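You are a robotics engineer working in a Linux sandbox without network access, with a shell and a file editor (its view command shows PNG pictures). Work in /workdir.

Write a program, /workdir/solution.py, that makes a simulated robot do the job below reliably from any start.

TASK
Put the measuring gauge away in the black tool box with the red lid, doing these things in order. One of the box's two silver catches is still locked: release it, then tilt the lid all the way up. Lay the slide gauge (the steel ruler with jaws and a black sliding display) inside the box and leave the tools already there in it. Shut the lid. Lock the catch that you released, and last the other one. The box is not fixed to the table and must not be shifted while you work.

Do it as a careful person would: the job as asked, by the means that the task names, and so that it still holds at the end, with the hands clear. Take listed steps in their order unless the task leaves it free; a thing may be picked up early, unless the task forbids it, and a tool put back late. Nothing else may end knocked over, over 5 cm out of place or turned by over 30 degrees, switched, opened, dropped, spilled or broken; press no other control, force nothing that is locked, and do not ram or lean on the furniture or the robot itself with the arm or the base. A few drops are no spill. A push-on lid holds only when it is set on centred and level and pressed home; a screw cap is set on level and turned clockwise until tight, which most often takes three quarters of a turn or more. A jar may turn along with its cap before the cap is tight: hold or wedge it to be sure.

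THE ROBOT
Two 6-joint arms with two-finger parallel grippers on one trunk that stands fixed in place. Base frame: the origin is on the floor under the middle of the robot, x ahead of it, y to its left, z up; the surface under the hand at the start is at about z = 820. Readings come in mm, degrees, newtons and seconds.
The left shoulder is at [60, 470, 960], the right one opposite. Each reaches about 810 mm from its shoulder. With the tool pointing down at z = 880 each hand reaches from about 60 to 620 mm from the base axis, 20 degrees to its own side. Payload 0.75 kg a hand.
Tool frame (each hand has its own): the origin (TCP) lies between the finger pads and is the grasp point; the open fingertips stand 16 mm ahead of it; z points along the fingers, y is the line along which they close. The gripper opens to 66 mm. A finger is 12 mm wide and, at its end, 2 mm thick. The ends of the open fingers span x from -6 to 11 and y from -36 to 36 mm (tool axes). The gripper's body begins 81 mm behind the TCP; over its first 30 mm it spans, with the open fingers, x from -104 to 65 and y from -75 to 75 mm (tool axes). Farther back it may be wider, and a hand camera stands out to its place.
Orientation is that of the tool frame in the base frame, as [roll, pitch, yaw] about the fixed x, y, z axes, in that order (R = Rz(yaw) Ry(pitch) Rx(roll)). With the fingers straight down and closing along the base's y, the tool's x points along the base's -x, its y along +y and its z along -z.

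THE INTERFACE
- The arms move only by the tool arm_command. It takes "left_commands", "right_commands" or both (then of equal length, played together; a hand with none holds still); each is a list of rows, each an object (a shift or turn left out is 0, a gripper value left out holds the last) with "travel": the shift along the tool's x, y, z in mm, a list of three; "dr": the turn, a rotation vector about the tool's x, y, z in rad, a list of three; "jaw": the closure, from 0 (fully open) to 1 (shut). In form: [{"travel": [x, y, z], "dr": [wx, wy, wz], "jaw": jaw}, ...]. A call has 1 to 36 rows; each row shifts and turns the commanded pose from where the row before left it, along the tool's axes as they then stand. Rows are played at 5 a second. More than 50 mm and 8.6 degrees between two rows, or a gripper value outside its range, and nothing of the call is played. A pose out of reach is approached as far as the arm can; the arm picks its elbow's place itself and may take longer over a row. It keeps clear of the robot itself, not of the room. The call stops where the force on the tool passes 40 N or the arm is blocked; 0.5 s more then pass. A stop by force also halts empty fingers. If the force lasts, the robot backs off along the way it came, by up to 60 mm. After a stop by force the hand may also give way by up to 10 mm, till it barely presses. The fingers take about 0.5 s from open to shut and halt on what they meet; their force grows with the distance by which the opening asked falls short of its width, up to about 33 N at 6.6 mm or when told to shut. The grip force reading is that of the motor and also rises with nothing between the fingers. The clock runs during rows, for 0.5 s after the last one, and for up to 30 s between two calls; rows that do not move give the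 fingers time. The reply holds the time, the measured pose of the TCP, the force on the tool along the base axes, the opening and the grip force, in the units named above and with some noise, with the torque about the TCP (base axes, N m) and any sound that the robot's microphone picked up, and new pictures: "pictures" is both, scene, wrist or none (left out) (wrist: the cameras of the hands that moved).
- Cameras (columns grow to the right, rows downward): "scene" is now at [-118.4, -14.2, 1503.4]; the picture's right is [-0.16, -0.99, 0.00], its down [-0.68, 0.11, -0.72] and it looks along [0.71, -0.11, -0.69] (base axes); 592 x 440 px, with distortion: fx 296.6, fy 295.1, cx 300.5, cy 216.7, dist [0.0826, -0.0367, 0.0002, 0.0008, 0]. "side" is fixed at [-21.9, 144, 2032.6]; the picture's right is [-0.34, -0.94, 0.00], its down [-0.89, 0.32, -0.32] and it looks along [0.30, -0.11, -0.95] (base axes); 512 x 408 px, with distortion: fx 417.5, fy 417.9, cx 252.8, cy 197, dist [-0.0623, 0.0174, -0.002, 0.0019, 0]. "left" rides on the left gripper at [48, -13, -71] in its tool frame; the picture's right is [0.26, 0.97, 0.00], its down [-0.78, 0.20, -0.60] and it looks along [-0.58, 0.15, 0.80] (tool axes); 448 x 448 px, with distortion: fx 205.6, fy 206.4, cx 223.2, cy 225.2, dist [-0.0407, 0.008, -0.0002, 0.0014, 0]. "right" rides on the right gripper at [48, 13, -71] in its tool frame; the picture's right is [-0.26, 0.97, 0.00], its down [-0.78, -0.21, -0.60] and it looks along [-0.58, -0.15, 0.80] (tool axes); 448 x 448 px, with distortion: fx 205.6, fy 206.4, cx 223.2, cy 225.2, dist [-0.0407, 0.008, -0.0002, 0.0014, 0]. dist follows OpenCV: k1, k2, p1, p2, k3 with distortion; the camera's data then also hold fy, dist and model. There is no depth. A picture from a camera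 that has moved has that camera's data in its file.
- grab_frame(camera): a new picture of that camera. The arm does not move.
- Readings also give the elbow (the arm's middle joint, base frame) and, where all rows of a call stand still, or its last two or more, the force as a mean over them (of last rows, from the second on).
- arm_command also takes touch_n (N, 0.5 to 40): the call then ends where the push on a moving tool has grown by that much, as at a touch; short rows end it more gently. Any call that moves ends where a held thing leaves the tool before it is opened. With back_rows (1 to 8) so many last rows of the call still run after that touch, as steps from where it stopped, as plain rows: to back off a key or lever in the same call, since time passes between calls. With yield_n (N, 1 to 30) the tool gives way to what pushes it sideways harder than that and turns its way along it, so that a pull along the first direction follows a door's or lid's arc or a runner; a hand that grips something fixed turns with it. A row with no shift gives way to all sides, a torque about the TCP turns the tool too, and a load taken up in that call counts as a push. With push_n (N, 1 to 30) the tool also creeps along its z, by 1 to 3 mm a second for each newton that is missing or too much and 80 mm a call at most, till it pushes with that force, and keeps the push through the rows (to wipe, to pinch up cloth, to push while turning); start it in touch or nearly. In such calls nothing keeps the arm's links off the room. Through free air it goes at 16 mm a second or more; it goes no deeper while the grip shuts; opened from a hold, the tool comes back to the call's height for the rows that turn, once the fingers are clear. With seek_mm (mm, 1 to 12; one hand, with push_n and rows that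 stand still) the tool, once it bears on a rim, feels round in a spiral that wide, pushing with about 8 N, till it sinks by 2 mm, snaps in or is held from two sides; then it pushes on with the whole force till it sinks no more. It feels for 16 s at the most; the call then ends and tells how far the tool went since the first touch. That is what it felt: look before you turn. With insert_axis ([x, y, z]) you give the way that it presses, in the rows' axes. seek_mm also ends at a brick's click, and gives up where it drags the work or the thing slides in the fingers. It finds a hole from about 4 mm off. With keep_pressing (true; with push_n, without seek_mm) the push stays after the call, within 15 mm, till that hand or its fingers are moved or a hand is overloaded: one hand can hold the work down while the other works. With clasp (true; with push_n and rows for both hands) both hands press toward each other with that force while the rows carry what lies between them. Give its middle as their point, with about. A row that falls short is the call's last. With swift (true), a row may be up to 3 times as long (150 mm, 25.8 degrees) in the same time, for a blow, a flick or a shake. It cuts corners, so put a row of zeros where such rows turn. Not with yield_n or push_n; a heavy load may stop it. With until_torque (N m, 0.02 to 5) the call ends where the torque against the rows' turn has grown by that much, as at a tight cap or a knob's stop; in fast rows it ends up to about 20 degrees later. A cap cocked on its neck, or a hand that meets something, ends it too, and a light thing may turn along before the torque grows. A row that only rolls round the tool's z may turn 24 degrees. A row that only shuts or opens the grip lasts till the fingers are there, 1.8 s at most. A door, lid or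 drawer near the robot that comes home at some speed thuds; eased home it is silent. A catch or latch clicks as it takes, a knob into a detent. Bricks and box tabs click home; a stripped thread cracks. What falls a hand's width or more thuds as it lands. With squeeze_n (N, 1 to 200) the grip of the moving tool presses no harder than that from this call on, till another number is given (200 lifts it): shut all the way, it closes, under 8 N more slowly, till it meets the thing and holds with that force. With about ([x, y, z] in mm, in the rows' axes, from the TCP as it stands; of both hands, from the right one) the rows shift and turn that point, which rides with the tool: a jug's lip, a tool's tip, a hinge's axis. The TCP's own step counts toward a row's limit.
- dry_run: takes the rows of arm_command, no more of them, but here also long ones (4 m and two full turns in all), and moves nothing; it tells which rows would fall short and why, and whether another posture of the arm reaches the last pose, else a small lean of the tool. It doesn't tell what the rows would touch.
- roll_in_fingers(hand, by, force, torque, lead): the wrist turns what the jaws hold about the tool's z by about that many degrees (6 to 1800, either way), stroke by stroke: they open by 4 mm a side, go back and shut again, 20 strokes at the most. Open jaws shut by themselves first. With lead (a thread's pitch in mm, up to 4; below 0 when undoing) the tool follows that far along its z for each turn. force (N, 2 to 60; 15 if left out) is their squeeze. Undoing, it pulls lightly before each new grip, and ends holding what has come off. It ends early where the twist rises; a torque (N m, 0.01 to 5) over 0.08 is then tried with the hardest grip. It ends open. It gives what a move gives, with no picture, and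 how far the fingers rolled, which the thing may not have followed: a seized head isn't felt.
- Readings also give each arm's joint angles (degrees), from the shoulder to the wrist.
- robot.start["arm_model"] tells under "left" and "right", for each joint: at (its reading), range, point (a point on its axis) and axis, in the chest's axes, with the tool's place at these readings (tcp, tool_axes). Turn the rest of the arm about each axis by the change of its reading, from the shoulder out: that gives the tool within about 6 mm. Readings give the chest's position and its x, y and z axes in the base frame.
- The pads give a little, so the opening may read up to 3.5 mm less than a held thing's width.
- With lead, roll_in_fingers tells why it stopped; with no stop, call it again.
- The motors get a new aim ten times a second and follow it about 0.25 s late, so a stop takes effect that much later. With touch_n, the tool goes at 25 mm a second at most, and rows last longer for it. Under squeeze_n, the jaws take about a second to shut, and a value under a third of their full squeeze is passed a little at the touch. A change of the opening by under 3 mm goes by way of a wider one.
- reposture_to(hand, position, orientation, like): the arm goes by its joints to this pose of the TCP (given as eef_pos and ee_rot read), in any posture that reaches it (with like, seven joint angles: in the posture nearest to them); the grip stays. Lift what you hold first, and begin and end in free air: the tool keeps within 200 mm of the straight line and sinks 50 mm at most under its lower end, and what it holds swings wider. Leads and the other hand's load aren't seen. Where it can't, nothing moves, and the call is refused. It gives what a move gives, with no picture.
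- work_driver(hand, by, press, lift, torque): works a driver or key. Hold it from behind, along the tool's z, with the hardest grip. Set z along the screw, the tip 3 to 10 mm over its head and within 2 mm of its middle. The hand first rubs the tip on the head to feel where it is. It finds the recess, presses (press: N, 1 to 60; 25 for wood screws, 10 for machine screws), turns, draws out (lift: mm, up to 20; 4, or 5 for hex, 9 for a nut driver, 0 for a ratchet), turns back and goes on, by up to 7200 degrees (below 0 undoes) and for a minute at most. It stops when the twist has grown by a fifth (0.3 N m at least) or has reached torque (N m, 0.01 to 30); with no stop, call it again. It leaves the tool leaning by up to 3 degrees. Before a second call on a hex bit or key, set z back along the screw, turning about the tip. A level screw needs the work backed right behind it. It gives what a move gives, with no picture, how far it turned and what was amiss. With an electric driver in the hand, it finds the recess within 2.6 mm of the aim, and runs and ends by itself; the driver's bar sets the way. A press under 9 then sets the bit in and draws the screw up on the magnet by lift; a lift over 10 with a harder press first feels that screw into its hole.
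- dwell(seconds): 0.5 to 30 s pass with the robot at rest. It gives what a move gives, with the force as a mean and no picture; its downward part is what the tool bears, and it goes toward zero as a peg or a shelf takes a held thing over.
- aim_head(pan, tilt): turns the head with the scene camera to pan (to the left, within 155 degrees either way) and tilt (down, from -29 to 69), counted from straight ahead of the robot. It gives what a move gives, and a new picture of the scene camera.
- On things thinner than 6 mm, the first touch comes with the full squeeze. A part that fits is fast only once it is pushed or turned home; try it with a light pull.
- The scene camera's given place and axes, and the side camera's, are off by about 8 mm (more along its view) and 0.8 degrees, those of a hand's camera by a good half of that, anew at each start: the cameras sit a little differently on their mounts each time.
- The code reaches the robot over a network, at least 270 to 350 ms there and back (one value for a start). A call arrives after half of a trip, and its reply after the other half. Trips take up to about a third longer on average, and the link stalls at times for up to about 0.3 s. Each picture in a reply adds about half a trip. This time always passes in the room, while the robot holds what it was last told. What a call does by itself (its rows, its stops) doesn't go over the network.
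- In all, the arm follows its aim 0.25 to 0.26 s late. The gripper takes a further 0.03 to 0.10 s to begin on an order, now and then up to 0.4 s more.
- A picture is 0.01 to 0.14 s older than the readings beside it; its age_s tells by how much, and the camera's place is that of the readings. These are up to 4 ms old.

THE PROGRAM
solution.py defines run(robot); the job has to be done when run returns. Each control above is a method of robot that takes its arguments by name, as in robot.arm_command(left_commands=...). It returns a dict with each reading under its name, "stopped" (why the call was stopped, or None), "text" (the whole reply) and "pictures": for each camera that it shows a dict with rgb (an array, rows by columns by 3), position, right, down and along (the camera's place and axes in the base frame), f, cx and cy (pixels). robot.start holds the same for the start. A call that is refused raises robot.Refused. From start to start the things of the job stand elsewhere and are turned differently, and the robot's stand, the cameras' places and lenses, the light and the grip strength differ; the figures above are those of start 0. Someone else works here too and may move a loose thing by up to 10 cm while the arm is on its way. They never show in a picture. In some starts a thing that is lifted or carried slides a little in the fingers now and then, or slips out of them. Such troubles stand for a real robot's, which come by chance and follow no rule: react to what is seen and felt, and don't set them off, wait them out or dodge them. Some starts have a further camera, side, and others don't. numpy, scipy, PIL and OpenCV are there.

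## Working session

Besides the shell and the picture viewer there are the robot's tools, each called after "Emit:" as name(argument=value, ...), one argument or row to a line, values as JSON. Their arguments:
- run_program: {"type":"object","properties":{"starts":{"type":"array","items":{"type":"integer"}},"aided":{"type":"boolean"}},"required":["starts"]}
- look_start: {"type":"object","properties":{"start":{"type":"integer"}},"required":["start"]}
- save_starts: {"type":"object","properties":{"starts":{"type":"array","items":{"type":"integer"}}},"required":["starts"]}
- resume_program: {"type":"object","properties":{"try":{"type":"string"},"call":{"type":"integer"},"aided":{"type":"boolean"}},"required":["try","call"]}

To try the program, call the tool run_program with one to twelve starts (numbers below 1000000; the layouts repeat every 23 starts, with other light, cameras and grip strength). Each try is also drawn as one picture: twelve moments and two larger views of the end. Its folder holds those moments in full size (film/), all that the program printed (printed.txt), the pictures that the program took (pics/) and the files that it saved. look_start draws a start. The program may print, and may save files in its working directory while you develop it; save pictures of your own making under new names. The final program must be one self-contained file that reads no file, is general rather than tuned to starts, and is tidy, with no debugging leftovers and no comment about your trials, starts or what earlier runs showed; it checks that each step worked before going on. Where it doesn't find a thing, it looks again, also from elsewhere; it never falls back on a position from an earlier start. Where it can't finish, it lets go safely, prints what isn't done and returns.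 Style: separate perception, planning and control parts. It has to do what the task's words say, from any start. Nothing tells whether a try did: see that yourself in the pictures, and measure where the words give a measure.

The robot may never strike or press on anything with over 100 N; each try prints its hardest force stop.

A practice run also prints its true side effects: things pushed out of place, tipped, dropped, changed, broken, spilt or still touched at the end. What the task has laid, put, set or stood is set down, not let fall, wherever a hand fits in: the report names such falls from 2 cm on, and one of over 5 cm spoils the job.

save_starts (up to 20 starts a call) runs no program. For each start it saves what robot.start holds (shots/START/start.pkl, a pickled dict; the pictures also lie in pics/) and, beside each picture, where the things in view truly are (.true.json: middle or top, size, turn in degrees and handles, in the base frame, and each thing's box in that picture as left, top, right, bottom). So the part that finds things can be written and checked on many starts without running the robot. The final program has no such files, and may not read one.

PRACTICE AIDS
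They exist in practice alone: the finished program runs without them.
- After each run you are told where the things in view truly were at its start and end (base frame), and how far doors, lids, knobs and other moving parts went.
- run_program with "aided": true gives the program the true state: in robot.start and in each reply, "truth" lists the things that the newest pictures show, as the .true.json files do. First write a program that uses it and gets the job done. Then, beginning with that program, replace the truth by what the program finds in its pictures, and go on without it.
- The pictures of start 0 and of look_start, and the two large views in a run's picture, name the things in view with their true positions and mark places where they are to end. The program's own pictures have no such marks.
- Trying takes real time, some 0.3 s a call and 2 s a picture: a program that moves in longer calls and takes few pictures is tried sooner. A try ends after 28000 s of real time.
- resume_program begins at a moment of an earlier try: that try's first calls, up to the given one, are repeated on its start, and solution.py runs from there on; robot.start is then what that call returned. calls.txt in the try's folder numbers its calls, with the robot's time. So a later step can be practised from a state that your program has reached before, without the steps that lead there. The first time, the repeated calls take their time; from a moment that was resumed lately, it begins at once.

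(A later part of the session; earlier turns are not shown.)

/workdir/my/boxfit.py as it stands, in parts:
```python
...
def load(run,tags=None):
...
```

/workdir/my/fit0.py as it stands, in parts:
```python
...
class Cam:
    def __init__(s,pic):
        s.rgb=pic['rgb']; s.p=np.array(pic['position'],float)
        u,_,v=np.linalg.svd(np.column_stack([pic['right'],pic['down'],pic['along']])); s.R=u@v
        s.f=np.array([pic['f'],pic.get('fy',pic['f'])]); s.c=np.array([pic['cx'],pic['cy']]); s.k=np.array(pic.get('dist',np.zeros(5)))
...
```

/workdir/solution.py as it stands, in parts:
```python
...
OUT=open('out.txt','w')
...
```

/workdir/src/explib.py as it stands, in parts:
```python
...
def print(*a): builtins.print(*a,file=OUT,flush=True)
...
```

```bash
cd /workdir; cat > src/p0_head.py <<'E'
"""Puts the slide gauge away in the tool box: catch, lid, gauge, lid, both catches.

Lengths are in mm and angles in degrees, except in rotation vectors and joint vectors (radians).
Poses are 4 x 4 matrices.  The box frame has its origin on the table under the middle of the box,
x from the catches to the hinge, y to the left and z up.
"""
import itertools
from collections import namedtuple

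import cv2
import numpy as np


class Trouble(Exception):
    """A step of the job cannot be finished."""


# ======================================================================================
# Geometry
# ======================================================================================

X, Y, Z = np.eye(3)


def unit(v):
    v = np.asarray(v, float)
    return v / (np.linalg.norm(v, axis=-1, keepdims=True) + 1e-12)


def rotation(vector):
    return cv2.Rodrigues(np.asarray(vector, float))[0]


def pose(place=(0, 0, 0), axes=np.eye(3)):
    result = np.eye(4)
    result[:3, :3], result[:3, 3] = axes, place
    return result


def turned(axis, degrees, about=(0, 0, 0)):
    """The motion that turns about a line."""
    axes = rotation(np.radians(degrees) * np.asarray(axis, float))
    return pose(about - axes @ about, axes)


def inverse(frame):
    return pose(-frame[:3, :3].T @ frame[:3, 3], frame[:3, :3].T)


def carry(frame, points):
    return np.asarray(points, float) @ frame[:3, :3].T + frame[:3, 3]


def nudge(step):
    """The pose for a shift and a rotation vector, given as six numbers."""
    return pose(step[:3], rotation(step[3:]))


def step_between(a, b):
    """The six numbers for which b = a @ nudge(them)."""
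    relative = inverse(a) @ b
    axes = relative[:3, :3]
    sine = (axes - axes.T)[[2, 0, 1], [1, 2, 0]] / 2
    return np.r_[relative[:3, 3], sine if np.trace(axes) > 2.9999 else cv2.Rodrigues(axes)[0].ravel()]


def squared_up(axes):
    left, _, right = np.linalg.svd(axes)
    return left @ right


def heading(yaw, dip=0.0):
    """The direction that is turned by yaw from x and dips below the level."""
    yaw, dip = np.radians([yaw, dip])
    return np.array([np.cos(yaw) * np.cos(dip), np.sin(yaw) * np.cos(dip), -np.sin(dip)])


def yaw_of(direction):
    return float(np.degrees(np.arctan2(direction[1], direction[0])))


def tool_axes(pointing, closing):
    """Axes of a tool whose fingers point one way and close, as nearly as they can, along another."""
    z = unit(pointing)
    x = unit(np.cross(closing, z))
    return np.column_stack([x, np.cross(z, x), z])


# ======================================================================================
# Shapes of the things
# ======================================================================================

SIDES = {"left": 1, "right": -1}

OUTSIDE, BLACK, RED, LABEL, UNSURE = range(5)
Block = namedtuple("Block", "frame low high paint")

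BOX_HALF = np.array([100.0, 200.0])
BOX_CORNER_RADIUS = 9.0
RIM_Z = 121.0
LID_TOP_Z = 165.7
HINGE = np.array([102.0, 0.0, 120.0])
LID_OPEN = 105.0
TAB_FRONT_X = -117.7
TAB_UNDER_Z = 123.4
CATCH_Y = 110.0
CATCH_HALF_WIDTH = 18.0
CATCH_OPEN = 70.0

FINGERTIP = np.array([2.8, 0.0, 16.0])
FULL_OPENING = 66.0
# A shut finger on the +y side of the tool: its hull, and its outline as the hand's camera sees it
# (from, to, number of samples).
FINGER_HULL = np.array([[8, 0, 17], [-2, 0, 15], [8, 2, 17], [20, 25, -37], [27, 7, -48], [27, 27, -48],
                        [-29, 7, -58], [-29, 27, -58], [-21, 25, -37], [15, 7, -62], [15, 27, -60],
                        [-20, 7, -80], [-20, 27, -80]], float)
FINGER_OUTLINE = [((5.2, 0.2, 16.9), (0.6, 0.3, 15.9), 3),
                  ((-2.7, 0.5, 11.2), (-27.1, 7.2, -56.3), 14),
                  ((9.2, 3.3, 13.6), (17.3, 20.5, -26.4), 10)]


def lid_frame(angle):
    """Takes points of the shut lid to where they are at this opening angle."""
    return turned(Y, angle, HINGE)


def catch_frame(side, angle):
    """The frame of a catch: its origin is the pivot, and its z points up when it is locked."""
    return pose([-102.0, SIDES[side] * CATCH_Y, 95.0]) @ turned(Y, -angle)


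def box_blocks(lid, catches):
    """The tool box as blocks, body and lid first.  A catch's angle may be None, for unknown."""
    body, top = pose(), lid_frame(lid)
    blocks = [(body, [*-BOX_HALF, 0], [*BOX_HALF, RIM_Z], BLACK),
              (top, [*-BOX_HALF, RIM_Z], [*BOX_HALF, LID_TOP_Z], RED),
              (top, [TAB_FRONT_X, -35, TAB_UNDER_Z], [-99, 35, 129], RED),
              (body, [-100.3, -60.4, 45], [-99.9, 60.4, 74.5], LABEL),
              (top, [-9, -70, LID_TOP_Z], [9, 70, 202], UNSURE)]
    for side, angle in catches.items():
        y = SIDES[side] * CATCH_Y
        blocks.append((top, [-110.8, y - 18, 121.3], [-99, y + 18, 127], RED))
        if angle is None:
            blocks.append((body, [-156, y - 20, 82], [-100, y + 20, 141], UNSURE))
        else:
            blocks.append((catch_frame(side, angle), [-15, -20, -5], [1, 20, 45], UNSURE))
            blocks.append((catch_frame(side, angle), [-28, -20, 38], [-10, 20, 45], UNSURE))
    return [Block(frame, np.array(low, float), np.array(high, float), paint) for frame, low, high, paint in blocks]


def both_fingers(points, opening):
    """Points of the shut +y finger, as they lie on each of the two fingers at this opening."""
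    return [(points + Y * opening / 2) * [1, sign, 1] for sign in (1, -1)]


class Kinematics:
    """An arm's six joints, after the robot's own model of them."""

    def __init__(self, start, side):
        model = start["arm_model"][side]
        chest = pose(start["chest position"], np.transpose(start["chest axes"]))
        self.side = side
        self.used = [i for i, axis in enumerate(model["axis"]) if np.any(axis)]
        self.rest = np.radians(model["at"])[self.used]
        self.low, self.high = np.radians(model["range"])[self.used].T
        self.points = carry(chest, model["point"])[self.used]
        self.axes = unit(model["axis"] @ chest[:3, :3].T)[self.used]
        self.home = chest @ pose(model["tcp"], squared_up(np.transpose(model["tool_axes"])))
        self.shoulder = self.points[1]

    def joints_in(self, reply):
        return np.radians(reply[self.side + "_joint angles"])[self.used]

    def tool_in(self, reply):
        roll, pitch, yaw = reply[self.side + "_ee_rot"]
        return pose(reply[self.side + "_eef_pos"]) @ turned(Z, yaw) @ turned(Y, pitch) @ turned(X, roll)

    def chain(self, joints):
        """The tool's pose, and each joint's place and axis."""
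        frame, points, axes = np.eye(4), [], []
        for point, axis, angle in zip(self.points, self.axes, np.degrees(joints - self.rest)):
            points.append(carry(frame, point))
            axes.append(frame[:3, :3] @ axis)
            frame = frame @ turned(axis, angle, point)
        return frame @ self.home, np.array(points), np.array(axes)

    def tool(self, joints):
        return self.chain(joints)[0]

    def solve(self, goal, joints):
        """The joints near the given ones that put the tool at the goal, or None."""
        lever = 200.0
        for _ in range(40):
            tool, points, axes = self.chain(joints)
            miss = (step_between(tool, goal).reshape(2, 3) @ tool[:3, :3].T * [[1], [lever]]).ravel()
            if np.linalg.norm(miss) < 0.05:
                return joints
            slopes = np.hstack([np.cross(axes, tool[:3, 3] - points), lever * axes])
            step = np.linalg.solve(slopes @ slopes.T + 4 * np.eye(6), slopes @ miss)
            joints = joints + step * min(1.0, 0.4 / np.abs(step).max())
        return None


E
cat > src/p1_perception.py <<'E'
# ======================================================================================
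# Perception: pictures, and the fit of known shapes to them
# ======================================================================================

class Picture:
    """A camera's picture with its lens.  Points are given in the camera's frame."""

    def __init__(self, data):
        self.rgb = np.ascontiguousarray(data["rgb"]).astype(np.float32)
        self.size = np.array(self.rgb.shape[1::-1])
        self.stated_pose = pose(data["position"],
                                squared_up(np.column_stack([data["right"], data["down"], data["along"]])))
        self.focal = np.array([data["f"], data.get("fy", data["f"])], float)
        self.centre = np.array([data["cx"], data["cy"]], float)
        self.distortion = np.array(data.get("dist", np.zeros(5)), float)
        self.colour = cv2.GaussianBlur(self.rgb, (0, 0), 0.7)
        red, green, blue = cv2.split(self.colour)
        self.redness = (red - np.maximum(green, blue)) / (red + green + 25)
        self.lightness = np.log((red + green + blue) / 3 + 15)
        self.hidden = np.zeros(self.rgb.shape[:2], np.uint8)

    def project(self, points):
        depth = np.maximum(points[..., 2], 1e-3)
        x, y = points[..., 0] / depth, points[..., 1] / depth
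        shrink = np.minimum(1.0, 2.5 / (np.hypot(x, y) + 1e-9))
        x, y = x * shrink, y * shrink
        k1, k2, p1, p2, k3 = self.distortion
        r2 = np.minimum(x * x + y * y, 2.5)
        radial = 1 + r2 * (k1 + r2 * (k2 + r2 * k3))
        bent = [x * radial + 2 * p1 * x * y + p2 * (r2 + 2 * x * x),
                y * radial + p1 * (r2 + 2 * y * y) + 2 * p2 * x * y]
        return np.stack(bent, -1) * self.focal + self.centre

    def across(self, points, sideways):
        """The pixels of points, and the unit directions in which a step sideways takes them."""
        pixels = self.project(points)
        return pixels, unit(self.project(points + 0.1 * unit(sideways)) - pixels)

    def shows(self, pixels):
        inside = np.all((pixels > 3) & (pixels < self.size - 4), axis=-1)
        column, row = np.moveaxis(np.clip(pixels, 0, self.size - 1).astype(int), -1, 0)
        return inside & (self.hidden[row, column] == 0)

    def hide(self, points, margin):
        """Marks what lies behind the hull of these points as hidden."""
        ends = points[np.transpose(np.triu_indices(len(points), 1))]
        dense = np.linspace(ends[:, 0], ends[:, 1], 5).reshape(-1, 3)
        dense = dense[dense[:, 2] > 5]
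        if len(dense):
            hull = cv2.convexHull(self.project(dense).astype(np.int32))
            cv2.fillConvexPoly(self.hidden, hull, 1)
            cv2.polylines(self.hidden, [hull], True, 1, 2 * margin)


def sample(image, pixels):
    """The image's values at a two-dimensional array of pixels."""
    return cv2.remap(image, pixels.astype(np.float32), None, cv2.INTER_LINEAR, borderMode=cv2.BORDER_REPLICATE)


def edge_normals(picture, points, along, outward):
    """The pixels of edge points, and the edges' normals in the picture on the outward side."""
    pixels, tangents = picture.across(points, along)
    normals = tangents[:, ::-1] * [1, -1]
    return pixels, normals * np.sign(np.sum(normals * picture.across(points, outward)[1], 1))[:, None]


def search_across(pixels, normals, reach, strength, least):
    """Looks across each edge for the greatest strength; gives the pixels, and where there is one."""
    offsets = np.linspace(-reach, reach, 41)
    tried = pixels[:, None] + offsets[:, None] * normals[:, None]
    score = strength(tried, normals[:, None]) * (1 - 0.3 * (offsets / max(reach, 6)) ** 2)
    best = score.argmax(1)
    return tried[np.arange(len(best)), best], (score.max(1) > least) & (best > 0) & (best < len(offsets) - 1)


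def fit_edges(misses, values, prior, scale, worth):
    """Robust least squares under a prior (an information matrix); gives values and information."""
    information = prior
    for _ in range(3):
        miss = misses(values)
        slopes = np.column_stack([(misses(values + 1e-4 * e) - miss) / 1e-4 for e in np.eye(len(values))])
        weights = worth / max(1.0, scale) ** 2 / (1 + (miss / scale) ** 2)
        information = prior + slopes.T @ (slopes * weights[:, None])
        values = values - np.linalg.solve(information, slopes.T @ (weights * miss) + prior @ values)
    return values, information


def fit_mount(picture, stated, opening):
    """Where a hand's camera truly sits on its tool, from the outline of the open fingers.

    Gives the camera's pose in the tool's frame, and the share of the outline that fits.
    """
    lines = [np.linspace(a, b, count) for a, b, count in FINGER_OUTLINE]
    along = np.vstack([np.gradient(line, axis=0) for line in lines])
    points, ahead, core = (carry(inverse(stated), np.vstack(both_fingers(p, opening)))
                           for p in (np.vstack(lines), np.vstack(lines) + along, 0 * along + [0, 10, -25]))

    def step_up(pixels, normals, gap=1.0):
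        return sample(picture.lightness, pixels + gap * normals) - sample(picture.lightness, pixels - gap * normals)

    def sharp_step(pixels, normals):
        return (sample(picture.colour, pixels + normals) - sample(picture.colour, pixels - normals)).mean(-1)

    def seen(values):
        return picture.project(carry(inverse(nudge(values)), points))

    normals = edge_normals(picture, points, ahead - points, points - core)[1]
    shifts = np.array(list(itertools.product(np.arange(-18, 18.1, 1.5), repeat=3)))
    contrast = step_up(picture.project(points - shifts[:, None]), normals, 2.5)
    values = np.r_[shifts[np.clip(contrast, 0, 0.4).mean(1).argmax()], 0, 0, 0]
    prior = np.diag(np.repeat([4.5, 0.006], 3) ** -2)
    for reach in (8, 4, 2.5):
        found, good = search_across(seen(values), normals, reach, sharp_step, 4)

        def misses(trial):
            return np.sum((seen(trial) - found) * normals, 1)[good]

        values = fit_edges(misses, values, prior, reach / 5, 2.0)[0]
    return stated @ nudge(values), np.sum(np.abs(misses(values)) < 1) / len(points)


def cast_rays(blocks, eye, rays):
    """For each ray, how many of its lengths it goes, and the paint and face that it meets."""
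    depth, paint, face = np.full(len(rays), np.inf), np.full(len(rays), OUTSIDE), np.zeros(len(rays), int)
    for block in blocks:
        start, way = carry(inverse(block.frame), eye), rays @ block.frame[:3, :3] + 1e-9
        a, b = (block.low - start) / way, (block.high - start) / way
        entries = np.minimum(a, b)
        entry = entries.max(1)
        hit = (entry > 0) & (entry < np.maximum(a, b).min(1)) & (entry < depth)
        depth[hit], paint[hit], face[hit] = entry[hit], block.paint, entries.argmax(1)[hit]
    return depth, paint, face


def block_edges(block, eye, rounded):
    """Points along a block's edges, with their directions.  Upright edges may be rounded."""
    points, along = [], []
    for axis, ends in itertools.product(range(3), itertools.product((False, True), repeat=2)):
        length = block.high[axis] - block.low[axis]
        corner = np.where(np.insert(ends, axis, False), block.high, block.low)
        if length < 3 or (block.paint == LABEL and corner[0] == block.high[0]):
            continue
        if rounded and axis == 2:
            outward = np.sign(corner) * [1, 1, 0]
            middle = corner - BOX_CORNER_RADIUS * outward
            rim = unit(np.cross(Z, middle - carry(inverse(block.frame), eye)))
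            corner = middle + BOX_CORNER_RADIUS * rim * np.sign(rim @ outward)
            if np.any(rim * np.sign(rim @ outward) * outward < 0):
                continue
        margin = 14 if rounded and axis < 2 else 2.5
        spots = np.linspace(margin, length - margin, max(2, int(length / (6 if rounded else 4))))
        points.append(corner + spots[:, None] * np.eye(3)[axis])
        along.append(np.tile(block.frame[:3, axis], (len(spots), 1)))
    return carry(block.frame, np.vstack(points)), np.vstack(along)


Outline = namedtuple("Outline", "points on_lid pixels normals behind ahead")


def box_outline(picture, camera, lid, catches):
    """The box's edges that a camera (its pose in the box frame) sees, and the paint on either side."""
    blocks, eye = box_blocks(lid, catches), camera[:3, 3]
    parts = []
    for index, block in enumerate(blocks):
        if block.paint == UNSURE:
            continue
        points, along = block_edges(block, eye, rounded=index < 2)
        probes = points.copy()
        if index < 2:
            upright = np.abs(along @ block.frame[:3, 2]) > 0.9
            local = carry(inverse(block.frame), points[upright])
            probes[upright] = carry(block.frame, np.c_[np.sign(local[:, :2]) * BOX_HALF, local[:, 2]])
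        parts.append((points, probes, along, np.full(len(points), block.paint == RED)))
    points, probes, along, on_lid = map(np.concatenate, zip(*parts))
    rays = probes - eye
    distance = np.linalg.norm(rays, axis=1)
    aside = unit(np.cross(rays, along)) * (2 * distance / picture.focal[0])[:, None]
    (depth, _, _), (_, behind, face_a), (_, ahead, face_b) = (cast_rays(blocks, eye, rays + k * aside)
                                                              for k in (0, -1, 1))
    pixels, normals = edge_normals(picture, carry(inverse(camera), points),
                                   along @ camera[:3, :3], aside @ camera[:3, :3])
    sees_top = carry(inverse(lid_frame(lid)), eye)[2] > LID_TOP_Z
    crease = (behind == RED) & (face_a != face_b) & sees_top
    keep = ((depth > 1 - 1.5 / distance) & (behind != UNSURE) & (ahead != UNSURE) & ((behind != ahead) | crease)
            & picture.shows(pixels) & (rays @ camera[:3, 2] > 0.5 * distance))
    return Outline(*(item[keep] for item in (points, on_lid, pixels, normals, behind, ahead)))


def outline_strength(picture, outline):
    """A measure of how much the picture looks, at given pixels, like each edge of the outline."""
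    redder = ((outline.ahead == RED) * 1 - (outline.behind == RED))[:, None]
    lighter = ((outline.behind == BLACK) * 1 - (outline.ahead == BLACK))[:, None]

    def strength(pixels, normals):
        def change(image, gap):
            return sample(image, pixels + gap * normals) - sample(image, pixels - gap * normals)

        red_step, light_step = change(picture.redness, 2.5), change(picture.lightness, 2.5)
        is_red = sample(picture.redness, pixels) > 0.2
        likeness = np.select([redder != 0, lighter != 0],
                             [redder * red_step / 0.15, lighter * light_step / 0.4 * ~is_red],
                             np.abs(light_step) / 0.2 * is_red * (np.abs(red_step) < 0.25))
        return np.sqrt(np.linalg.norm(change(picture.colour, 0.75), axis=-1)) * np.clip(likeness, 0, 1)

    return strength


BoxFit = namedtuple("BoxFit", "step spread lid share count")


def fit_box(picture, camera, spread, lid, lid_doubt, catches):
    """Fits the box's edges, from a guess of the camera's pose in the box frame and its covariance.

    Gives the step to the camera's true pose with its covariance, the lid's angle, and the share
    and number of edge points that fit.
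    """
    prior = np.zeros((7, 7))
    prior[:6, :6], prior[6, 6] = np.linalg.inv(spread), max(lid_doubt, 0.01) ** -2

    def refine(reaches):
        values, information, count, total = np.zeros(7), prior, 0, 1
        for reach in reaches:
            outline = box_outline(picture, camera @ nudge(values[:6]), max(lid + values[6], 0), catches)
            if len(outline.points) < 10:
                return BoxFit(np.zeros(6), spread, lid, 0.0, 0)
            found, good = search_across(outline.pixels, outline.normals, reach,
                                        outline_strength(picture, outline), 2.5)
            drawn_at = max(values[6], -lid)

            def misses(trial):
                points = np.where(outline.on_lid[:, None], carry(lid_frame(trial[6] - drawn_at), outline.points),
                                  outline.points)
                pixels = picture.project(carry(inverse(camera @ nudge(trial[:6])), points))
                return np.sum((pixels - found) * outline.normals, 1)[good]

            values, information = fit_edges(misses, values, prior, reach / 4, 0.25)
            count, total = int(np.sum(np.abs(misses(values)) < 1)), len(good)
        return BoxFit(values[:6], np.linalg.inv(information)[:6, :6], lid + values[6], count / total, count)

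    best = refine((10, 7, 5, 3, 2.5))
    if best.share < 0.85:
        best = max(best, refine((36, 28, 20, 14, 10, 7, 5, 5, 3, 2.5)), key=lambda fit: fit.count)
    return best


def from_above(picture, camera, height, middle, half_size, cell):
    """The points of a level grid (rows along y, columns along x) and their pixels in a picture."""
    xs, ys = (m + np.arange(-h, h, cell) for m, h in zip(middle, half_size))
    points = np.stack([*np.meshgrid(xs, ys), np.full((len(ys), len(xs)), height)], -1)
    return points, picture.project(carry(inverse(camera), points))


def find_shut_box(picture, camera, table_z):
    """The box's rough pose, from the largest red patch at the height of its lid; or None."""
    cell = 4.0
    points, pixels = from_above(picture, camera, table_z + LID_TOP_Z, (500, 0), (500, 800), cell)
    red = ((sample(picture.redness, pixels) > 0.25) & picture.shows(pixels)).astype(np.uint8)
    red = cv2.morphologyEx(red, cv2.MORPH_OPEN, np.ones((5, 5), np.uint8))
    count, labels, stats, _ = cv2.connectedComponentsWithStats(red)
    if count < 2:
        return None
    patch = points[labels == 1 + stats[1:, cv2.CC_STAT_AREA].argmax()]
    corners = cv2.boxPoints(cv2.minAreaRect(patch[:, :2].astype(np.float32)))
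    short, long = sorted([corners[1] - corners[0], corners[2] - corners[1]], key=np.linalg.norm)
    if not (160 < np.linalg.norm(short) < 300 and 340 < np.linalg.norm(long) < 480):
        return None
    middle = corners.mean(0)
    backward = unit(short) * np.sign(short @ (middle - camera[:2, 3]))
    middle = middle + backward * (np.linalg.norm(short) / 2 - BOX_HALF[0])
    return pose([*middle, table_z]) @ turned(Z, yaw_of(backward))


class Calibration:
    """A Kalman filter over the box's pose and the errors of the head's camera and of the arms.

    An arm's error is an offset in each joint, and a slack that holds only near its last picture.
    """

    BOX, HEAD = slice(0, 6), slice(6, 12)
    OFFSETS = {"left": slice(12, 18), "right": slice(18, 24)}
    SLACK = {"left": slice(24, 30), "right": slice(30, 36)}
    BOX_DOUBT = np.array([30, 30, 3, 0.001, 0.001, 0.1])
    HEAD_DOUBT = np.array([7, 7, 11, 0.01, 0.01, 0.01])
    OFFSET_DOUBT = np.radians([0.8, 0.8, 0.8, 2.2, 2.2, 3.2])
    SLACK_DOUBT = np.array([1.5, 1.5, 1.5, 0.006, 0.006, 0.006])

    def __init__(self, kinematics, box):
        self.kinematics, self.first_box = kinematics, box
        self.state = np.zeros(36)
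        self.spread = np.diag(np.r_[self.BOX_DOUBT, self.HEAD_DOUBT, np.tile(self.OFFSET_DOUBT, 2),
                                    np.tile(self.SLACK_DOUBT, 2)] ** 2)

    def box(self, state=None):
        return self.first_box @ nudge((self.state if state is None else state)[self.BOX])

    def head_camera(self, stated, state=None):
        """The head camera's pose in the box frame."""
        state = self.state if state is None else state
        return inverse(self.box(state)) @ stated @ nudge(state[self.HEAD])

    def tool_error(self, side, joints, state=None):
        """The true tool's pose in the frame of the tool as it is read, at these joints."""
        state, arm = self.state if state is None else state, self.kinematics[side]
        return (inverse(arm.tool(joints)) @ arm.tool(joints + state[self.OFFSETS[side]])
                @ nudge(state[self.SLACK[side]]))

    def tool(self, side, reply, state=None):
        """A tool's true pose in the box frame."""
        arm = self.kinematics[side]
        return inverse(self.box(state)) @ arm.tool_in(reply) @ self.tool_error(side, arm.joints_in(reply), state)

    def reading_for(self, side, goal, joints):
        """What the tool reads when it truly is at a pose of the box frame, near these joints."""
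        return self.box() @ goal @ inverse(self.tool_error(side, joints))

    def fade(self, part, doubt, kept):
        self.state[part] *= kept
        self.spread[part, :] *= kept
        self.spread[:, part] *= kept
        self.spread[part, part] += np.diag((1 - kept ** 2) * doubt ** 2)

    def arm_moved(self, side, distance):
        self.fade(self.SLACK[side], self.SLACK_DOUBT, np.exp(-distance / 400))

    def box_may_have_moved(self, distance):
        self.spread[self.BOX, self.BOX] += np.diag((distance * np.array([1, 1, 0, 0, 0, 0.005])) ** 2)

    def box_found_at(self, box):
        self.first_box = box
        self.fade(self.BOX, self.BOX_DOUBT, 0.0)

    def absorb(self, picture, camera_of, lid, lid_doubt, catches):
        """Learns from the box in a picture, if it fits.  camera_of(state) is in the box frame."""
        camera = camera_of(self.state)
        slopes = np.column_stack([step_between(camera, camera_of(self.state + 1e-4 * e)) / 1e-4
                                  for e in np.eye(len(self.state))])
        expected = slopes @ self.spread @ slopes.T + np.diag(np.repeat([0.3, 0.001], 3) ** 2)
        fit = fit_box(picture, camera, expected, lid, lid_doubt, catches)
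        if is_good(fit):
            gain = self.spread @ slopes.T @ np.linalg.inv(expected)
            self.state = self.state + gain @ fit.step
            self.spread = self.spread - gain @ (expected - fit.spread) @ gain.T
        return fit


def is_good(fit):
    return fit.share > 0.55 and fit.count > 40


E
cat > my/t_per.py <<'E'
import pickle,time,sys,json
exec(open('src/p0_head.py').read()+open('src/p1_perception.py').read())
np.set_printoptions(linewidth=220,suppress=True)
for run in sys.argv[1:]:
    L=pickle.load(open(f'runs/{run}/log.pkl','rb'));r=L[0]['r'];K={k:Kinematics(r,k) for k in SIDES};t=time.time()
    P=Picture(r['pictures']['scene']);b=find_shut_box(P,P.stated_pose,820);cal=Calibration(K,b);cs={'left':0,'right':70}
    f=cal.absorb(P,lambda s:cal.head_camera(P.stated_pose,s),0,0,cs);print(b[:3,3].round(1),cal.box()[:3,3].round(1),round(f.share,2),[x['pivot'] for x in r['truth'] if x['name']=='tool box lid'],round(time.time()-t,2))
    M={}
    for k in SIDES:
        P=Picture(r['pictures'][k]);st=inverse(K[k].tool_in(r))@P.stated_pose;M[k],sh=fit_mount(P,st,r[k+'_opening']);print(k,M[k][:3,3].round(1),round(sh,2))
    for e in L[1:]:
        r=e['r']
        if e['tag'] in('wall','show'):continue
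        for k in SIDES:
            if k not in r['pictures']:continue
            t=time.time();P=Picture(r['pictures'][k]);m,sh=fit_mount(P,inverse(K[k].tool_in(r))@P.stated_pose,r[k+'_opening'])
            for h in both_fingers(FINGER_HULL,r[k+'_opening']):P.hide(carry(inverse(M[k]),h),5)
            cal.arm_moved(k,300);a=cal.tool(k,r)
            f=cal.absorb(P,lambda s:cal.tool(k,r,s)@M[k],0,0,cs)
            print(k[0],'%.2f %d'%(f.share,f.count),'tcp jump',(cal.tool(k,r)-a)[:3,3].round(1),'slack',cal.state[cal.SLACK[k]][:3].round(1),'mount',(m-M[k])[:3,3].round(1),round(sh,2),'%.2fs'%(time.time()-t))
    print(cal.box()[:3,3].round(1),round(yaw_of(cal.box()[:3,0]),2),np.degrees(cal.state[12:24]).round(1))
E
OMP_NUM_THREADS=1 timeout 200 python3 my/t_per.py 004_start1 004_start3
```

```text
[468.  88. 820.] [463.2  87.3 820.4] 0.96 [[562.0, 93.0, 940.0]] 0.12
left [ 48.6 -12.2 -72.4] 0.85
right [ 41.3  12.6 -61.4] 0.93
l 0.90 251 tcp jump [ 4.1  4.1 -4.3] slack [-0.1  0.2 -0. ] mount [-0.1 -0.1  0.1] 0.94 0.21s
l 0.94 219 tcp jump [4.6 2.1 4.2] slack [-0.7  0.3 -0.3] mount [-0.1 -0.1 -0. ] 0.76 0.20s
l 0.90 179 tcp jump [1.4 0.2 0.4] slack [-0.9  0.2 -0. ] mount [-2.9  3.1  6.8] 0.59 0.20s
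l 0.96 241 tcp jump [-0.9  0.   0.3] slack [-0.1  0.1 -0.3] mount [-4.8  2.6 -4.6] 0.52 0.19s
l 0.98 204 tcp jump [-1.4  0.3 -0.8] slack [ 0.3 -0.6 -0. ] mount [-6.5  0.4 18.9] 0.59 0.20s
l 0.88 218 tcp jump [ 1.2 -0.9  1.5] slack [-0.9 -0.5 -0.4] mount [-0.1 -0.   0. ] 0.85 0.20s
l 0.99 263 tcp jump [ 0.9 -2.4  1.6] slack [-1.3  0.4 -1.2] mount [-0.  -0.  -0.1] 0.81 0.20s
r 0.79 259 tcp jump [-16.2   2.1   0.3] slack [ 0.8 -0.   0.6] mount [-0.1  0.1  0.1] 0.93 0.41s
r 0.95 231 tcp jump [-0.3 -0.6  0. ] slack [ 0.6 -0.3  0.2] mount [-0.1  0.1  0.2] 0.87 0.27s
r 0.85 274 tcp jump [ 0.9 -1.1 -0.6] slack [ 0.2 -0.7  0.4] mount [-0.   0.2 -0.1] 0.8 0.47s
r 0.95 268 tcp jump [-0.1 -0.4 -0.6] slack [ 0.4 -0.5  0.5] mount [ 0.   0.1 -0.1] 0.78 0.29s
r 0.82 261 tcp jump [ 0.4 -1.   0.8] slack [ 0.2 -0.3 -0.3] mount [0.1 0.1 0.1] 0.78 0.50s
r 0.93 240 tcp jump [-0.1 -1.2  1.6] slack [-0.1 -0.3 -1.3] mount [ 0.   0.1 -0.1] 0.83 0.28s
r 0.96 277 tcp jump [3.6 1.  5.1] slack [ 0.4 -2.4 -3.7] mount [-0.1  0.  -0.1] 0.7 0.28s
[451.6  97.5 818.5] 0.83 [-0.8 -0.1  0.6  0.3  3.5 -2.2  0.1 -0.6  0.7  2.6 -0.8 -1.9]
[366.2 -26.  820. ] [374.3 -29.1 819.6] 0.96 [[466.0, -30.0, 940.0]] 0.15
left [ 48.1  -4.8 -72. ] 0.93
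right [ 48.7  16.4 -69.9] 0.96
l 0.77 235 tcp jump [ 1.4 -3.5  0.2] slack [0.  0.2 0.2] mount [-0.  -0.1  0.1] 0.89 0.47s
l 0.94 249 tcp jump [5.3 0.3 2.3] slack [-0.7 -0.2 -0.1] mount [-0.1 -0.1  0.2] 0.81 0.28s
l 0.86 183 tcp jump [0.3 0.1 0.3] slack [-0.6 -0.2 -0.1] mount [-3.6 -2.4 13.3] 0.46 0.27s
l 0.91 234 tcp jump [0.  0.1 0.3] slack [-0.4 -0.1 -0.2] mount [-8.6  0.4  8.3] 0.41 0.27s
l 0.98 211 tcp jump [-0.8 -1.   1.1] slack [-0.7 -0.8 -0.5] mount [-6.4  0.1 19.4] 0.57 0.26s
l 0.93 235 tcp jump [ 0.3 -0.7 -0.3] slack [-0.5 -0.8 -0. ] mount [-0.   0.1  0.1] 0.74 0.27s
l 0.99 274 tcp jump [-0.3 -0.7 -0.9] slack [-0.5 -0.5  0.6] mount [0.  0.1 0.2] 0.87 0.32s
r 0.77 213 tcp jump [ 4.8 -8.4 -3. ] slack [ 0.2 -0.5  0.4] mount [-0.   0.1  0.2] 0.81 0.45s
r 0.96 279 tcp jump [ 2.2 -1.8  3.4] slack [-0.4 -0.7 -0.2] mount [ 0.  -0.   0.1] 0.76 0.27s
r 0.90 219 tcp jump [ 1.2 -0.2  0.3] slack [-0.6 -0.3  0.1] mount [-2.4 -2.7  5.6] 0.52 0.26s
r 0.92 253 tcp jump [-1.3 -0.2 -0.4] slack [ 0.4 -0.4  0.1] mount [-6.2 -0.9 19.6] 0.59 0.28s
r 0.94 195 tcp jump [-0.8 -0.1  0.8] slack [-0.1 -0.  -0.6] mount [-6.5 -0.6 18.8] 0.57 0.26s
r 0.97 258 tcp jump [1.  0.  2.4] slack [-0.8 -0.4 -1.2] mount [-1.8 -4.   6.8] 0.76 0.25s
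r 0.93 245 tcp jump [0.6 0.1 0.2] slack [-0.3 -0.5 -0.7] mount [-1.7 -4.   6.6] 0.76 0.26s
[363.  -34.5 819.8] -0.62 [-0.5 -0.6  0.2  3.1 -1.7  2.9 -0.6 -0.2  0.1 -0.3  1.9 -1.8]
```

```bash
cd /workdir; cat > my/viz.py <<'E'
def overlay(P,camera,lid,cs,s=2,gamma=.7):
    im=cv2.resize((255*(P.rgb[...,::-1]/255.)**gamma).astype(np.uint8),None,fx=s,fy=s,interpolation=cv2.INTER_CUBIC)
    o=box_outline(P,camera,lid,cs)
    if len(o.points)<2: return im
    f,g=search_across(o.pixels,o.normals,2.5,outline_strength(P,o),2.5)
    for q,x,k in zip(o.pixels,np.linalg.norm(f-o.pixels,axis=1),g): cv2.circle(im,tuple(np.round((q+.5)*s-.5).astype(int)),1,(0,255,0) if x<1 and k else (255,0,0),-1)
    return im
E
sed -e "s/^for run in/exec(open('my\/viz.py').read());IM=[]\nfor run in/" -e "s/^            print(k\[0\].*/            IM.append(overlay(P,cal.tool(k,r)@M[k],0,cs,1.6))/" my/t_per.py > /tmp/t.py; echo "cv2.imwrite('my/a.png',np.hstack([IM[0],IM[7]]))" >> /tmp/t.py; OMP_NUM_THREADS=1 python3 /tmp/t.py 004_start3 >/dev/null
```

```text
(no output)
```

View /workdir/my/a.png

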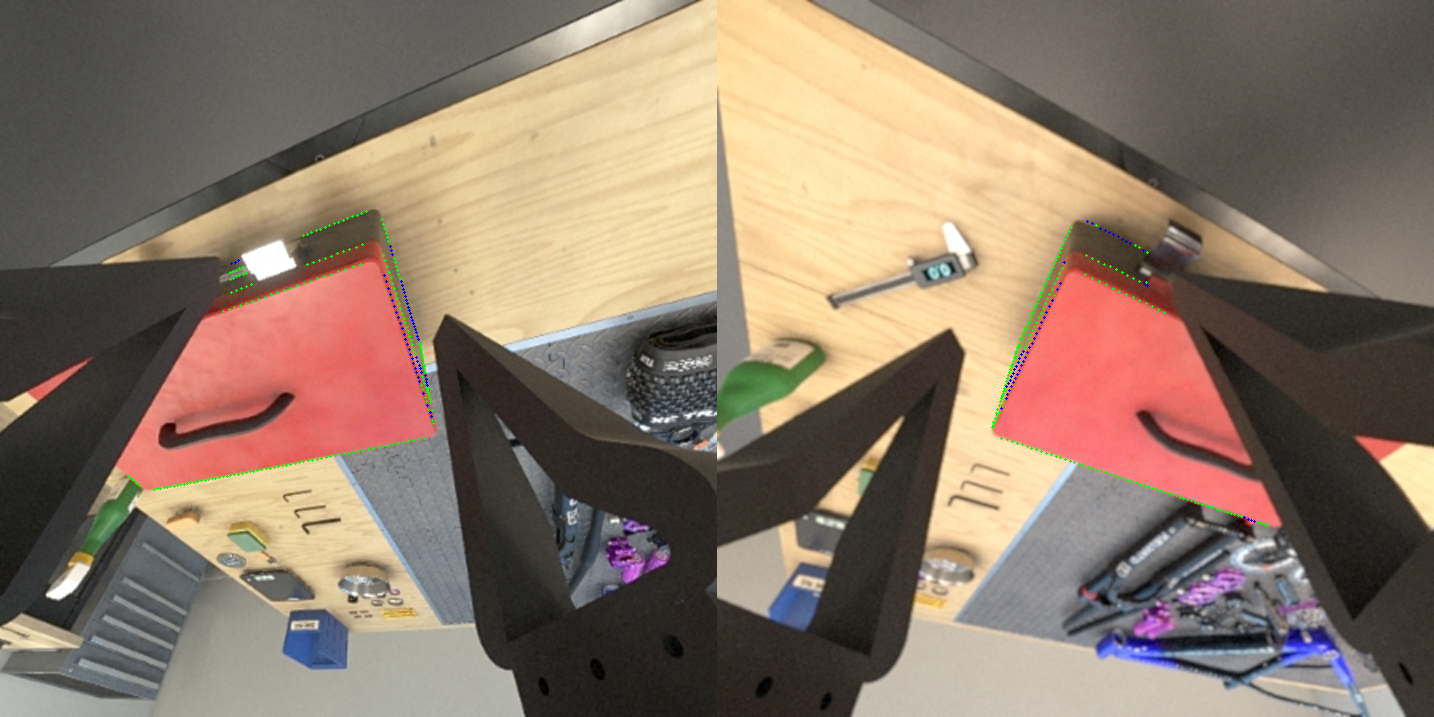

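```bash
cd /workdir; python3 - <<'E'
s=open('src/p1_perception.py').read()
s=s.replace("""    crease = (behind == RED) & (face_a != face_b) & sees_top
""","""    crease = (behind == RED) & (face_a != face_b) & sees_top
    for k in (-3, 3):
        crease &= cast_rays(blocks, eye, rays + k * aside)[1] == RED
""")
open('src/p1_perception.py','w').write(s)
E
cat > src/x_rig.py <<'E'
import pickle,builtins
LOG=[];OUT=open('out.txt','w')
def say(*a): builtins.print(*[np.round(x,1).tolist() if isinstance(x,np.ndarray) else round(x,2) if isinstance(x,float) else x for x in a],file=OUT,flush=True)
class Rig:
    def __init__(s,robot):
        s.robot=robot;r=s.reply=robot.start;LOG.append(dict(tag='start',r=r))
        s.K={k:Kinematics(r,k) for k in SIDES};s.aim={k:s.K[k].tool_in(r) for k in SIDES};s.trim={k:np.zeros(3) for k in SIDES}
        s.lid=0;s.cs={'left':None,'right':None}
        P=Picture(r['pictures']['scene']);s.cal=Calibration(s.K,find_shut_box(P,P.stated_pose,820))
        s.cal.absorb(P,lambda x:s.cal.head_camera(P.stated_pose,x),0,0,s.cs);s.M={}
        for k in SIDES:
            P=Picture(r['pictures'][k]);s.M[k],sh=fit_mount(P,inverse(s.aim[k])@P.stated_pose,r[k+'_opening']);say('mount',sh)
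    def q(s,k): return s.K[k].joints_in(s.reply)
    def tool(s,k): return s.cal.tool(k,s.reply)
    def tip(s,k): return carry(s.tool(k),FINGERTIP)
    def play(s,k,aims,step=40,astep=8,jaw=None,hold=0,tag='',pictures=None,quiet=False,**kw):
        rows=[];a=s.aim[k]
        for b in aims:
            d=step_between(a,b);n=max(1,int(np.ceil(max(np.linalg.norm(d[:3])/step,np.degrees(np.linalg.norm(d[3:]))/astep))))
            rows+=[a@nudge(d*(i+1)/n) for i in range(n)];a=b
        rows+=[a]*hold;before=s.tool(k)
        while rows:
            part,rows=rows[:36],rows[36:];cm=[]
            for b in part:
                d=step_between(s.aim[k],b);s.aim[k]=b;cm.append({'travel':d[:3].tolist(),'dr':d[3:].tolist(),**({} if jaw is None else {'jaw':jaw})})
            r=s.reply=s.robot.arm_command(**{k+'_commands':cm},**kw,**({'pictures':pictures} if pictures and not rows else {}))
            LOG.append(dict(tag=tag,r=r))
            if r['stopped'] or 'out of reach' in r['text']: s.aim[k]=s.K[k].tool_in(r);break
        d=step_between(before,s.tool(k));s.cal.arm_moved(k,np.linalg.norm(d[:3])+200*np.linalg.norm(d[3:]))
        fit=''
        if k in r['pictures']:
            P=Picture(r['pictures'][k])
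            for h in both_fingers(FINGER_HULL,r[k+'_opening']):P.hide(carry(inverse(s.M[k]),h),5)
            s.cal.box_may_have_moved(1.);a=s.tip(k)
            f=s.cal.absorb(P,lambda x:s.cal.tool(k,r,x)@s.M[k],s.lid,0 if s.lid==0 else 5,s.cs);fit='fit %.2f %d lid %.1f jump %s'%(f.share,f.count,f.lid,(s.tip(k)-a).round(1))
        LOG[-1].update(tool={j:s.tool(j) for j in SIDES},M=s.M,box=s.cal.box(),state=s.cal.state.copy())
        if not quiet or r['stopped']: s.show(k,tag,fit)
        return r
    def show(s,k,tag,fit=''):
        r=s.reply
        extra=[l[:110] for l in r['text'].split('\n') if not l.startswith(('t:','left_','right_','chest','head pan','left joints','right joints','stops so'))]
        T={t['name']:t for t in r.get('truth',[])}
        tr=' '.join('%s' % T[n]['now'] for n in('left catch','right catch','tool box lid') if n in T)+' '+' '.join('%d,%d'%tuple(T[n]['pivot'][:2]) for n in('left catch','right catch') if n in T)
        say(len(LOG)-1,tag,k[0],'tip',s.tip(k),'lag',(s.aim[k]-s.K[k].tool_in(r))[:3,3],'F',np.round(r[k+'_contact_force']).astype(int),'op%d'%r[k+'_opening'],'|',tr,fit,extra or '')
    def read(s,k,goal,q=None): return pose(s.trim[k])@s.cal.reading_for(k,goal,s.q(k) if q is None else q)
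    def go(s,k,goals,**kw):
        q=s.q(k);A=[]
        for g in goals:
            q=s.K[k].solve(s.cal.reading_for(k,g,q),q);A.append(s.read(k,g,q))
        return s.play(k,A,**kw)
    def joint(s,k,goal,seed=None,**kw):
        s.trim[k]=np.zeros(3);q0=s.q(k)
        if goal.ndim==1:q=goal
        else:
            q=s.K[k].solve(s.cal.box()@goal,q0 if seed is None else np.radians(seed));q=s.K[k].solve(s.cal.reading_for(k,goal,q),q)
        say('  joints',np.degrees(q).round())
        n=max(2,int(np.degrees(np.abs(q-q0).max())/5));return s.play(k,[s.K[k].tool(q0+(q-q0)*(i+1)/n) for i in range(n)],**kw)
    def settle(s,k,goal,tol=1.2,tag='settle',n=5,**kw):
        for i in range(n):
            e=carry(goal,FINGERTIP)-s.tip(k)
            if np.abs(e).max()<tol:break
            s.trim[k]=s.trim[k]+s.cal.box()[:3,:3]@e;s.go(k,[goal],step=4,quiet=True)
        s.go(k,[goal],tag=tag+str(i),**kw)
def at(tip,axes): return pose(tip,axes)@pose(-FINGERTIP)
def run(robot):
    g=Rig(robot)
    try: experiment(g)
    finally: pickle.dump(LOG,open('log.pkl','wb'))
E
cat > src/e4.py <<'E'
def experiment(g):
    k='left';R=tool_axes(heading(0,70),Y)
    g.joint(k,at([-170,80,250],R),hold=2,pictures='wrist',tag='view')
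    g.go(k,[at([-140,110,165],R)],hold=2,pictures='wrist',tag='view',step=20)
    g.go(k,[at([-121,110,150],R)],jaw=1,hold=2,step=5)
    g.settle(k,at([-121,110,147],R),pictures='both')
    for z in range(143,109,-3): g.go(k,[at([-121,110,z],R)],step=3,tag='press',pictures='wrist' if z in(134,122) else None)
    g.go(k,[at([-150,110,160],R)],step=8,pictures='both',jaw=0,hold=2)
    g.go(k,[at([-170,110,250],R)]);g.joint(k,g.K[k].rest)
    k='right';R=tool_axes(heading(0,55),Y)
    g.joint(k,at([-170,-80,250],R),hold=2,pictures='wrist',tag='view')
    g.go(k,[at([-175,-110,130],R)],hold=2,pictures='wrist',tag='view',step=20)
    R=tool_axes(heading(45,10),Z)
    g.go(k,[at([-200,-130,200],g.tool(k)[:3,:3])])
    R=tool_axes(heading(50,0),[-1,1,0])
    g.joint(k,at([-185,-130,150],R),hold=2,pictures='both',tag='view',seed=[70,20,120,-20,-50,10])
    g.go(k,[at([-170,-125,85],R)],hold=2,pictures='both',tag='view',step=10)
E
cat src/p0_head.py src/p1_perception.py src/x_rig.py src/e4.py > solution.py
```

```text
(no output)
```

Emit:
run_program(
  starts=[0],
  aided=true,
)

```text
start 0: the program ran to its end; ended at 64 s after 29 calls; force stops 0; side effects: none; picture: runs/006_start0/film.png
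truly, at the start (base frame, mm): left catch middle [276.0, 130.0, 938.0], turned to 0.1 degrees (shut 0.0, open 70.0); tool box lid middle [388.0, 20.0, 978.0], turned to -0.0 degrees (shut 0.0, open 105.0); slide gauge middle [306.0, -325.0, 826.0], turned -143.0 degrees; right catch middle [262.0, -90.0, 912.0], turned to 70.0 degrees (shut 0.0, open 70.0); spray bottle trigger middle [630.0, -519.0, 1000.0], turned to -0.0 degrees (shut 0.0, open 20.0); sliding jaw middle [366.0, -302.0, 828.0], slid to 0.0 (shut 0.0, open 125.0); spray bottle middle [620.0, -490.0, 932.0], turned 110.0 degrees; folded tyre middle [598.0, 598.0, 857.0], turned -91.0 degrees
truly, at the end (base frame, mm): left catch middle [272.0, 130.0, 923.0], turned to 46.7 degrees (shut 0.0, open 70.0); tool box lid middle [394.0, 17.0, 978.0], turned to -0.0 degrees (shut 0.0, open 105.0); slide gauge middle [306.0, -325.0, 826.0], turned -143.0 degrees; right catch middle [266.0, -90.0, 912.0], turned to 70.0 degrees (shut 0.0, open 70.0); tool box middle [395.0, 17.0, 882.0], turned -91.0 degrees; sliding jaw middle [366.0, -302.0, 828.0], slid to 0.0 (shut 0.0, open 125.0); folded tyre middle [598.0, 598.0, 857.0], turned -91.0 degrees
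truly, parts that move: left catch turns from 0 (shut) to 70 (open) degrees: 0.1 at the start, 0.1 to 46.7 on the way, 46.7 at the end; tool box lid turns from 0 (shut) to 105 (open) degrees: -0 at the start, -0 to -0 on the way, -0 at the end; right catch turns from 0 (shut) to 70 (open) degrees: 70 at the start, 70 to 70 on the way, 70 at the end; spray bottle trigger turns from 0 (shut) to 20 (open) degrees: -0 at the start, -0 to -0 on the way, -0 at the end; sliding jaw slides from 0 (shut) to 125 (open) mm: 0 at the start, 0 to 0 on the way, 0 at the end
```

```bash
cd /workdir; sed 's/, / /g' $(ls -d runs/* | tail -1)/out.txt
```

```text
mount 0.87
mount 0.94
  joints [76.0 5.0 81.0 -19.0 89.0 75.0]
1 view l tip [-166.7 78.1 243.3] lag [0.6 -1.4 4.4] F [-3 13 -6] op65 | 0.1 70.0 -0.0 288,130 288,-90 fit 0.95 295 lid -0.0 jump [ 3.9 -3.6 -2.3] 
2 view l tip [-141.3 110.5 154.0] lag [2.2 0.1 10.7] F [3 -14 2] op65 | 0.1 70.0 -0.0 288,130 288,-90 fit 0.96 205 lid -0.0 jump [ 1.   0.1 -0.3] 
3  l tip [-122.1 110.8 150.8] lag [1.1 -0.7 -0.8] F [-2 0 4] op0 | 0.1 70.0 -0.0 288,130 288,-90  
9 settle4 l tip [-122.9 111.0 146.3] lag [1.0 -2.9 6.5] F [-1 3 -2] op0 | 0.1 70.0 -0.0 288,130 288,-90 fit 0.95 172 lid 0.0 jump [-0.3 -0.3 -0.4] 
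10 press l tip [-122.6 109.4 146.5] lag [1.0 -1.1 2.7] F [-2 3 1] op0 | 0.1 70.0 -0.0 288,130 288,-90  
11 press l tip [-122.4 108.5 145.5] lag [0.8 -0.3 0.7] F [1 -4 6] op0 | 0.1 70.0 -0.0 288,130 288,-90  
12 press l tip [-122.1 108.2 143.6] lag [0.6 -0.0 -0.4] F [0 -3 5] op0 | 0.1 70.0 -0.0 288,130 288,-90  
13 press l tip [-121.8 107.9 141.9] lag [0.5 0.3 -1.7] F [1 -2 6] op0 | 0.1 70.0 -0.0 288,130 288,-90 fit 0.95 174 lid 0.0 jump [ 0.2  0.  -0. ] 
14 press l tip [-124.0 107.6 140.0] lag [2.5 0.5 -2.8] F [-2 -6 13] op0 | 3.2 70.0 -0.0 288,130 288,-90  
15 press l tip [-125.0 107.2 137.5] lag [3.5 0.9 -3.3] F [-1 -2 10] op0 | 8.6 70.0 -0.0 288,130 288,-90  
16 press l tip [-123.8 107.0 135.4] lag [2.4 1.0 -4.2] F [-2 -2 10] op0 | 14.7 70.0 -0.0 288,130 288,-90  
17 press l tip [-126.6 107.0 132.8] lag [4.7 1.3 -4.7] F [-6 -4 14] op0 | 20.3 70.0 -0.0 288,130 288,-90 fit 0.94 170 lid 0.0 jump [-0.4  0.4 -0.1] 
18 press l tip [-126.8 107.0 132.7] lag [5.3 0.9 -7.6] F [-7 1 14] op0 | 20.6 70.0 -0.0 288,130 288,-90  
19 press l tip [-127.1 106.8 131.0] lag [5.6 1.0 -8.9] F [-7 -3 19] op0 | 23.4 70.0 -0.0 289,130 289,-90  
20 press l tip [-127.7 106.2 128.0] lag [6.2 1.6 -8.8] F [-3 -2 9] op0 | 30.5 70.0 -0.0 292,129 290,-91  
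21 press l tip [-127.6 106.4 122.3] lag [6.1 1.4 -6.1] F [-8 -1 11] op0 | 41.2 70.0 -0.0 296,129 292,-91  
22  l tip [-154.8 112.1 151.8] lag [-2.3 -3.3 14.5] F [0 -1 -8] op65 | 46.7 70.0 -0.0 296,129 292,-91 fit 0.85 184 lid -0.0 jump [-6.4 -0.   0.1] 
23  l tip [-170.5 107.4 242.3] lag [0.1 1.4 13.9] F [1 -1 -7] op65 | 46.7 70.0 -0.0 296,129 292,-91  
  joints [-0.0 -19.0 91.0 0.0 109.0 -0.0]
24  l tip [-101.4 453.1 319.9] lag [-3.4 -0.3 0.7] F [11 -1 7] op65 | 46.7 70.0 -0.0 296,129 292,-91  
  joints [84.0 10.0 79.0 -35.0 88.0 86.0]
25 view r tip [-169.3 -91.0 246.5] lag [-0.4 2.8 4.6] F [-1 -16 -6] op65 | 46.7 70.0 -0.0 296,129 292,-91 fit 0.96 318 lid -0.0 jump [ 0.2 -7.9  1.1] 
26 view r tip [-176.3 -112.5 122.3] lag [0.0 1.0 7.8] F [0 11 2] op65 | 46.7 70.0 -0.0 296,129 292,-91 fit 0.91 203 lid 0.0 jump [-1.3 -1.2 -0.1] 
27  r tip [-196.4 -128.6 182.2] lag [-3.4 -1.7 18.2] F [1 0 -8] op65 | 46.7 70.0 -0.0 296,129 292,-91  
  joints [89.0 5.0 153.0 42.0 -75.0 -17.0]
28 view r tip [-181.6 -132.8 151.0] lag [-1.3 -0.1 0.3] F [2 3 6] op65 | 46.7 70.0 -0.0 296,129 292,-91 fit 0.80 116 lid 0.0 jump [ 2.4 -3.4  1.2] 
29 view r tip [-169.7 -127.8 83.2] lag [-0.5 2.5 1.7] F [-1 -5 10] op65 | 46.7 70.0 -0.0 296,129 292,-91 fit 0.82 184 lid -0.0 jump [-0.3 -0.3 -0. ] 
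```

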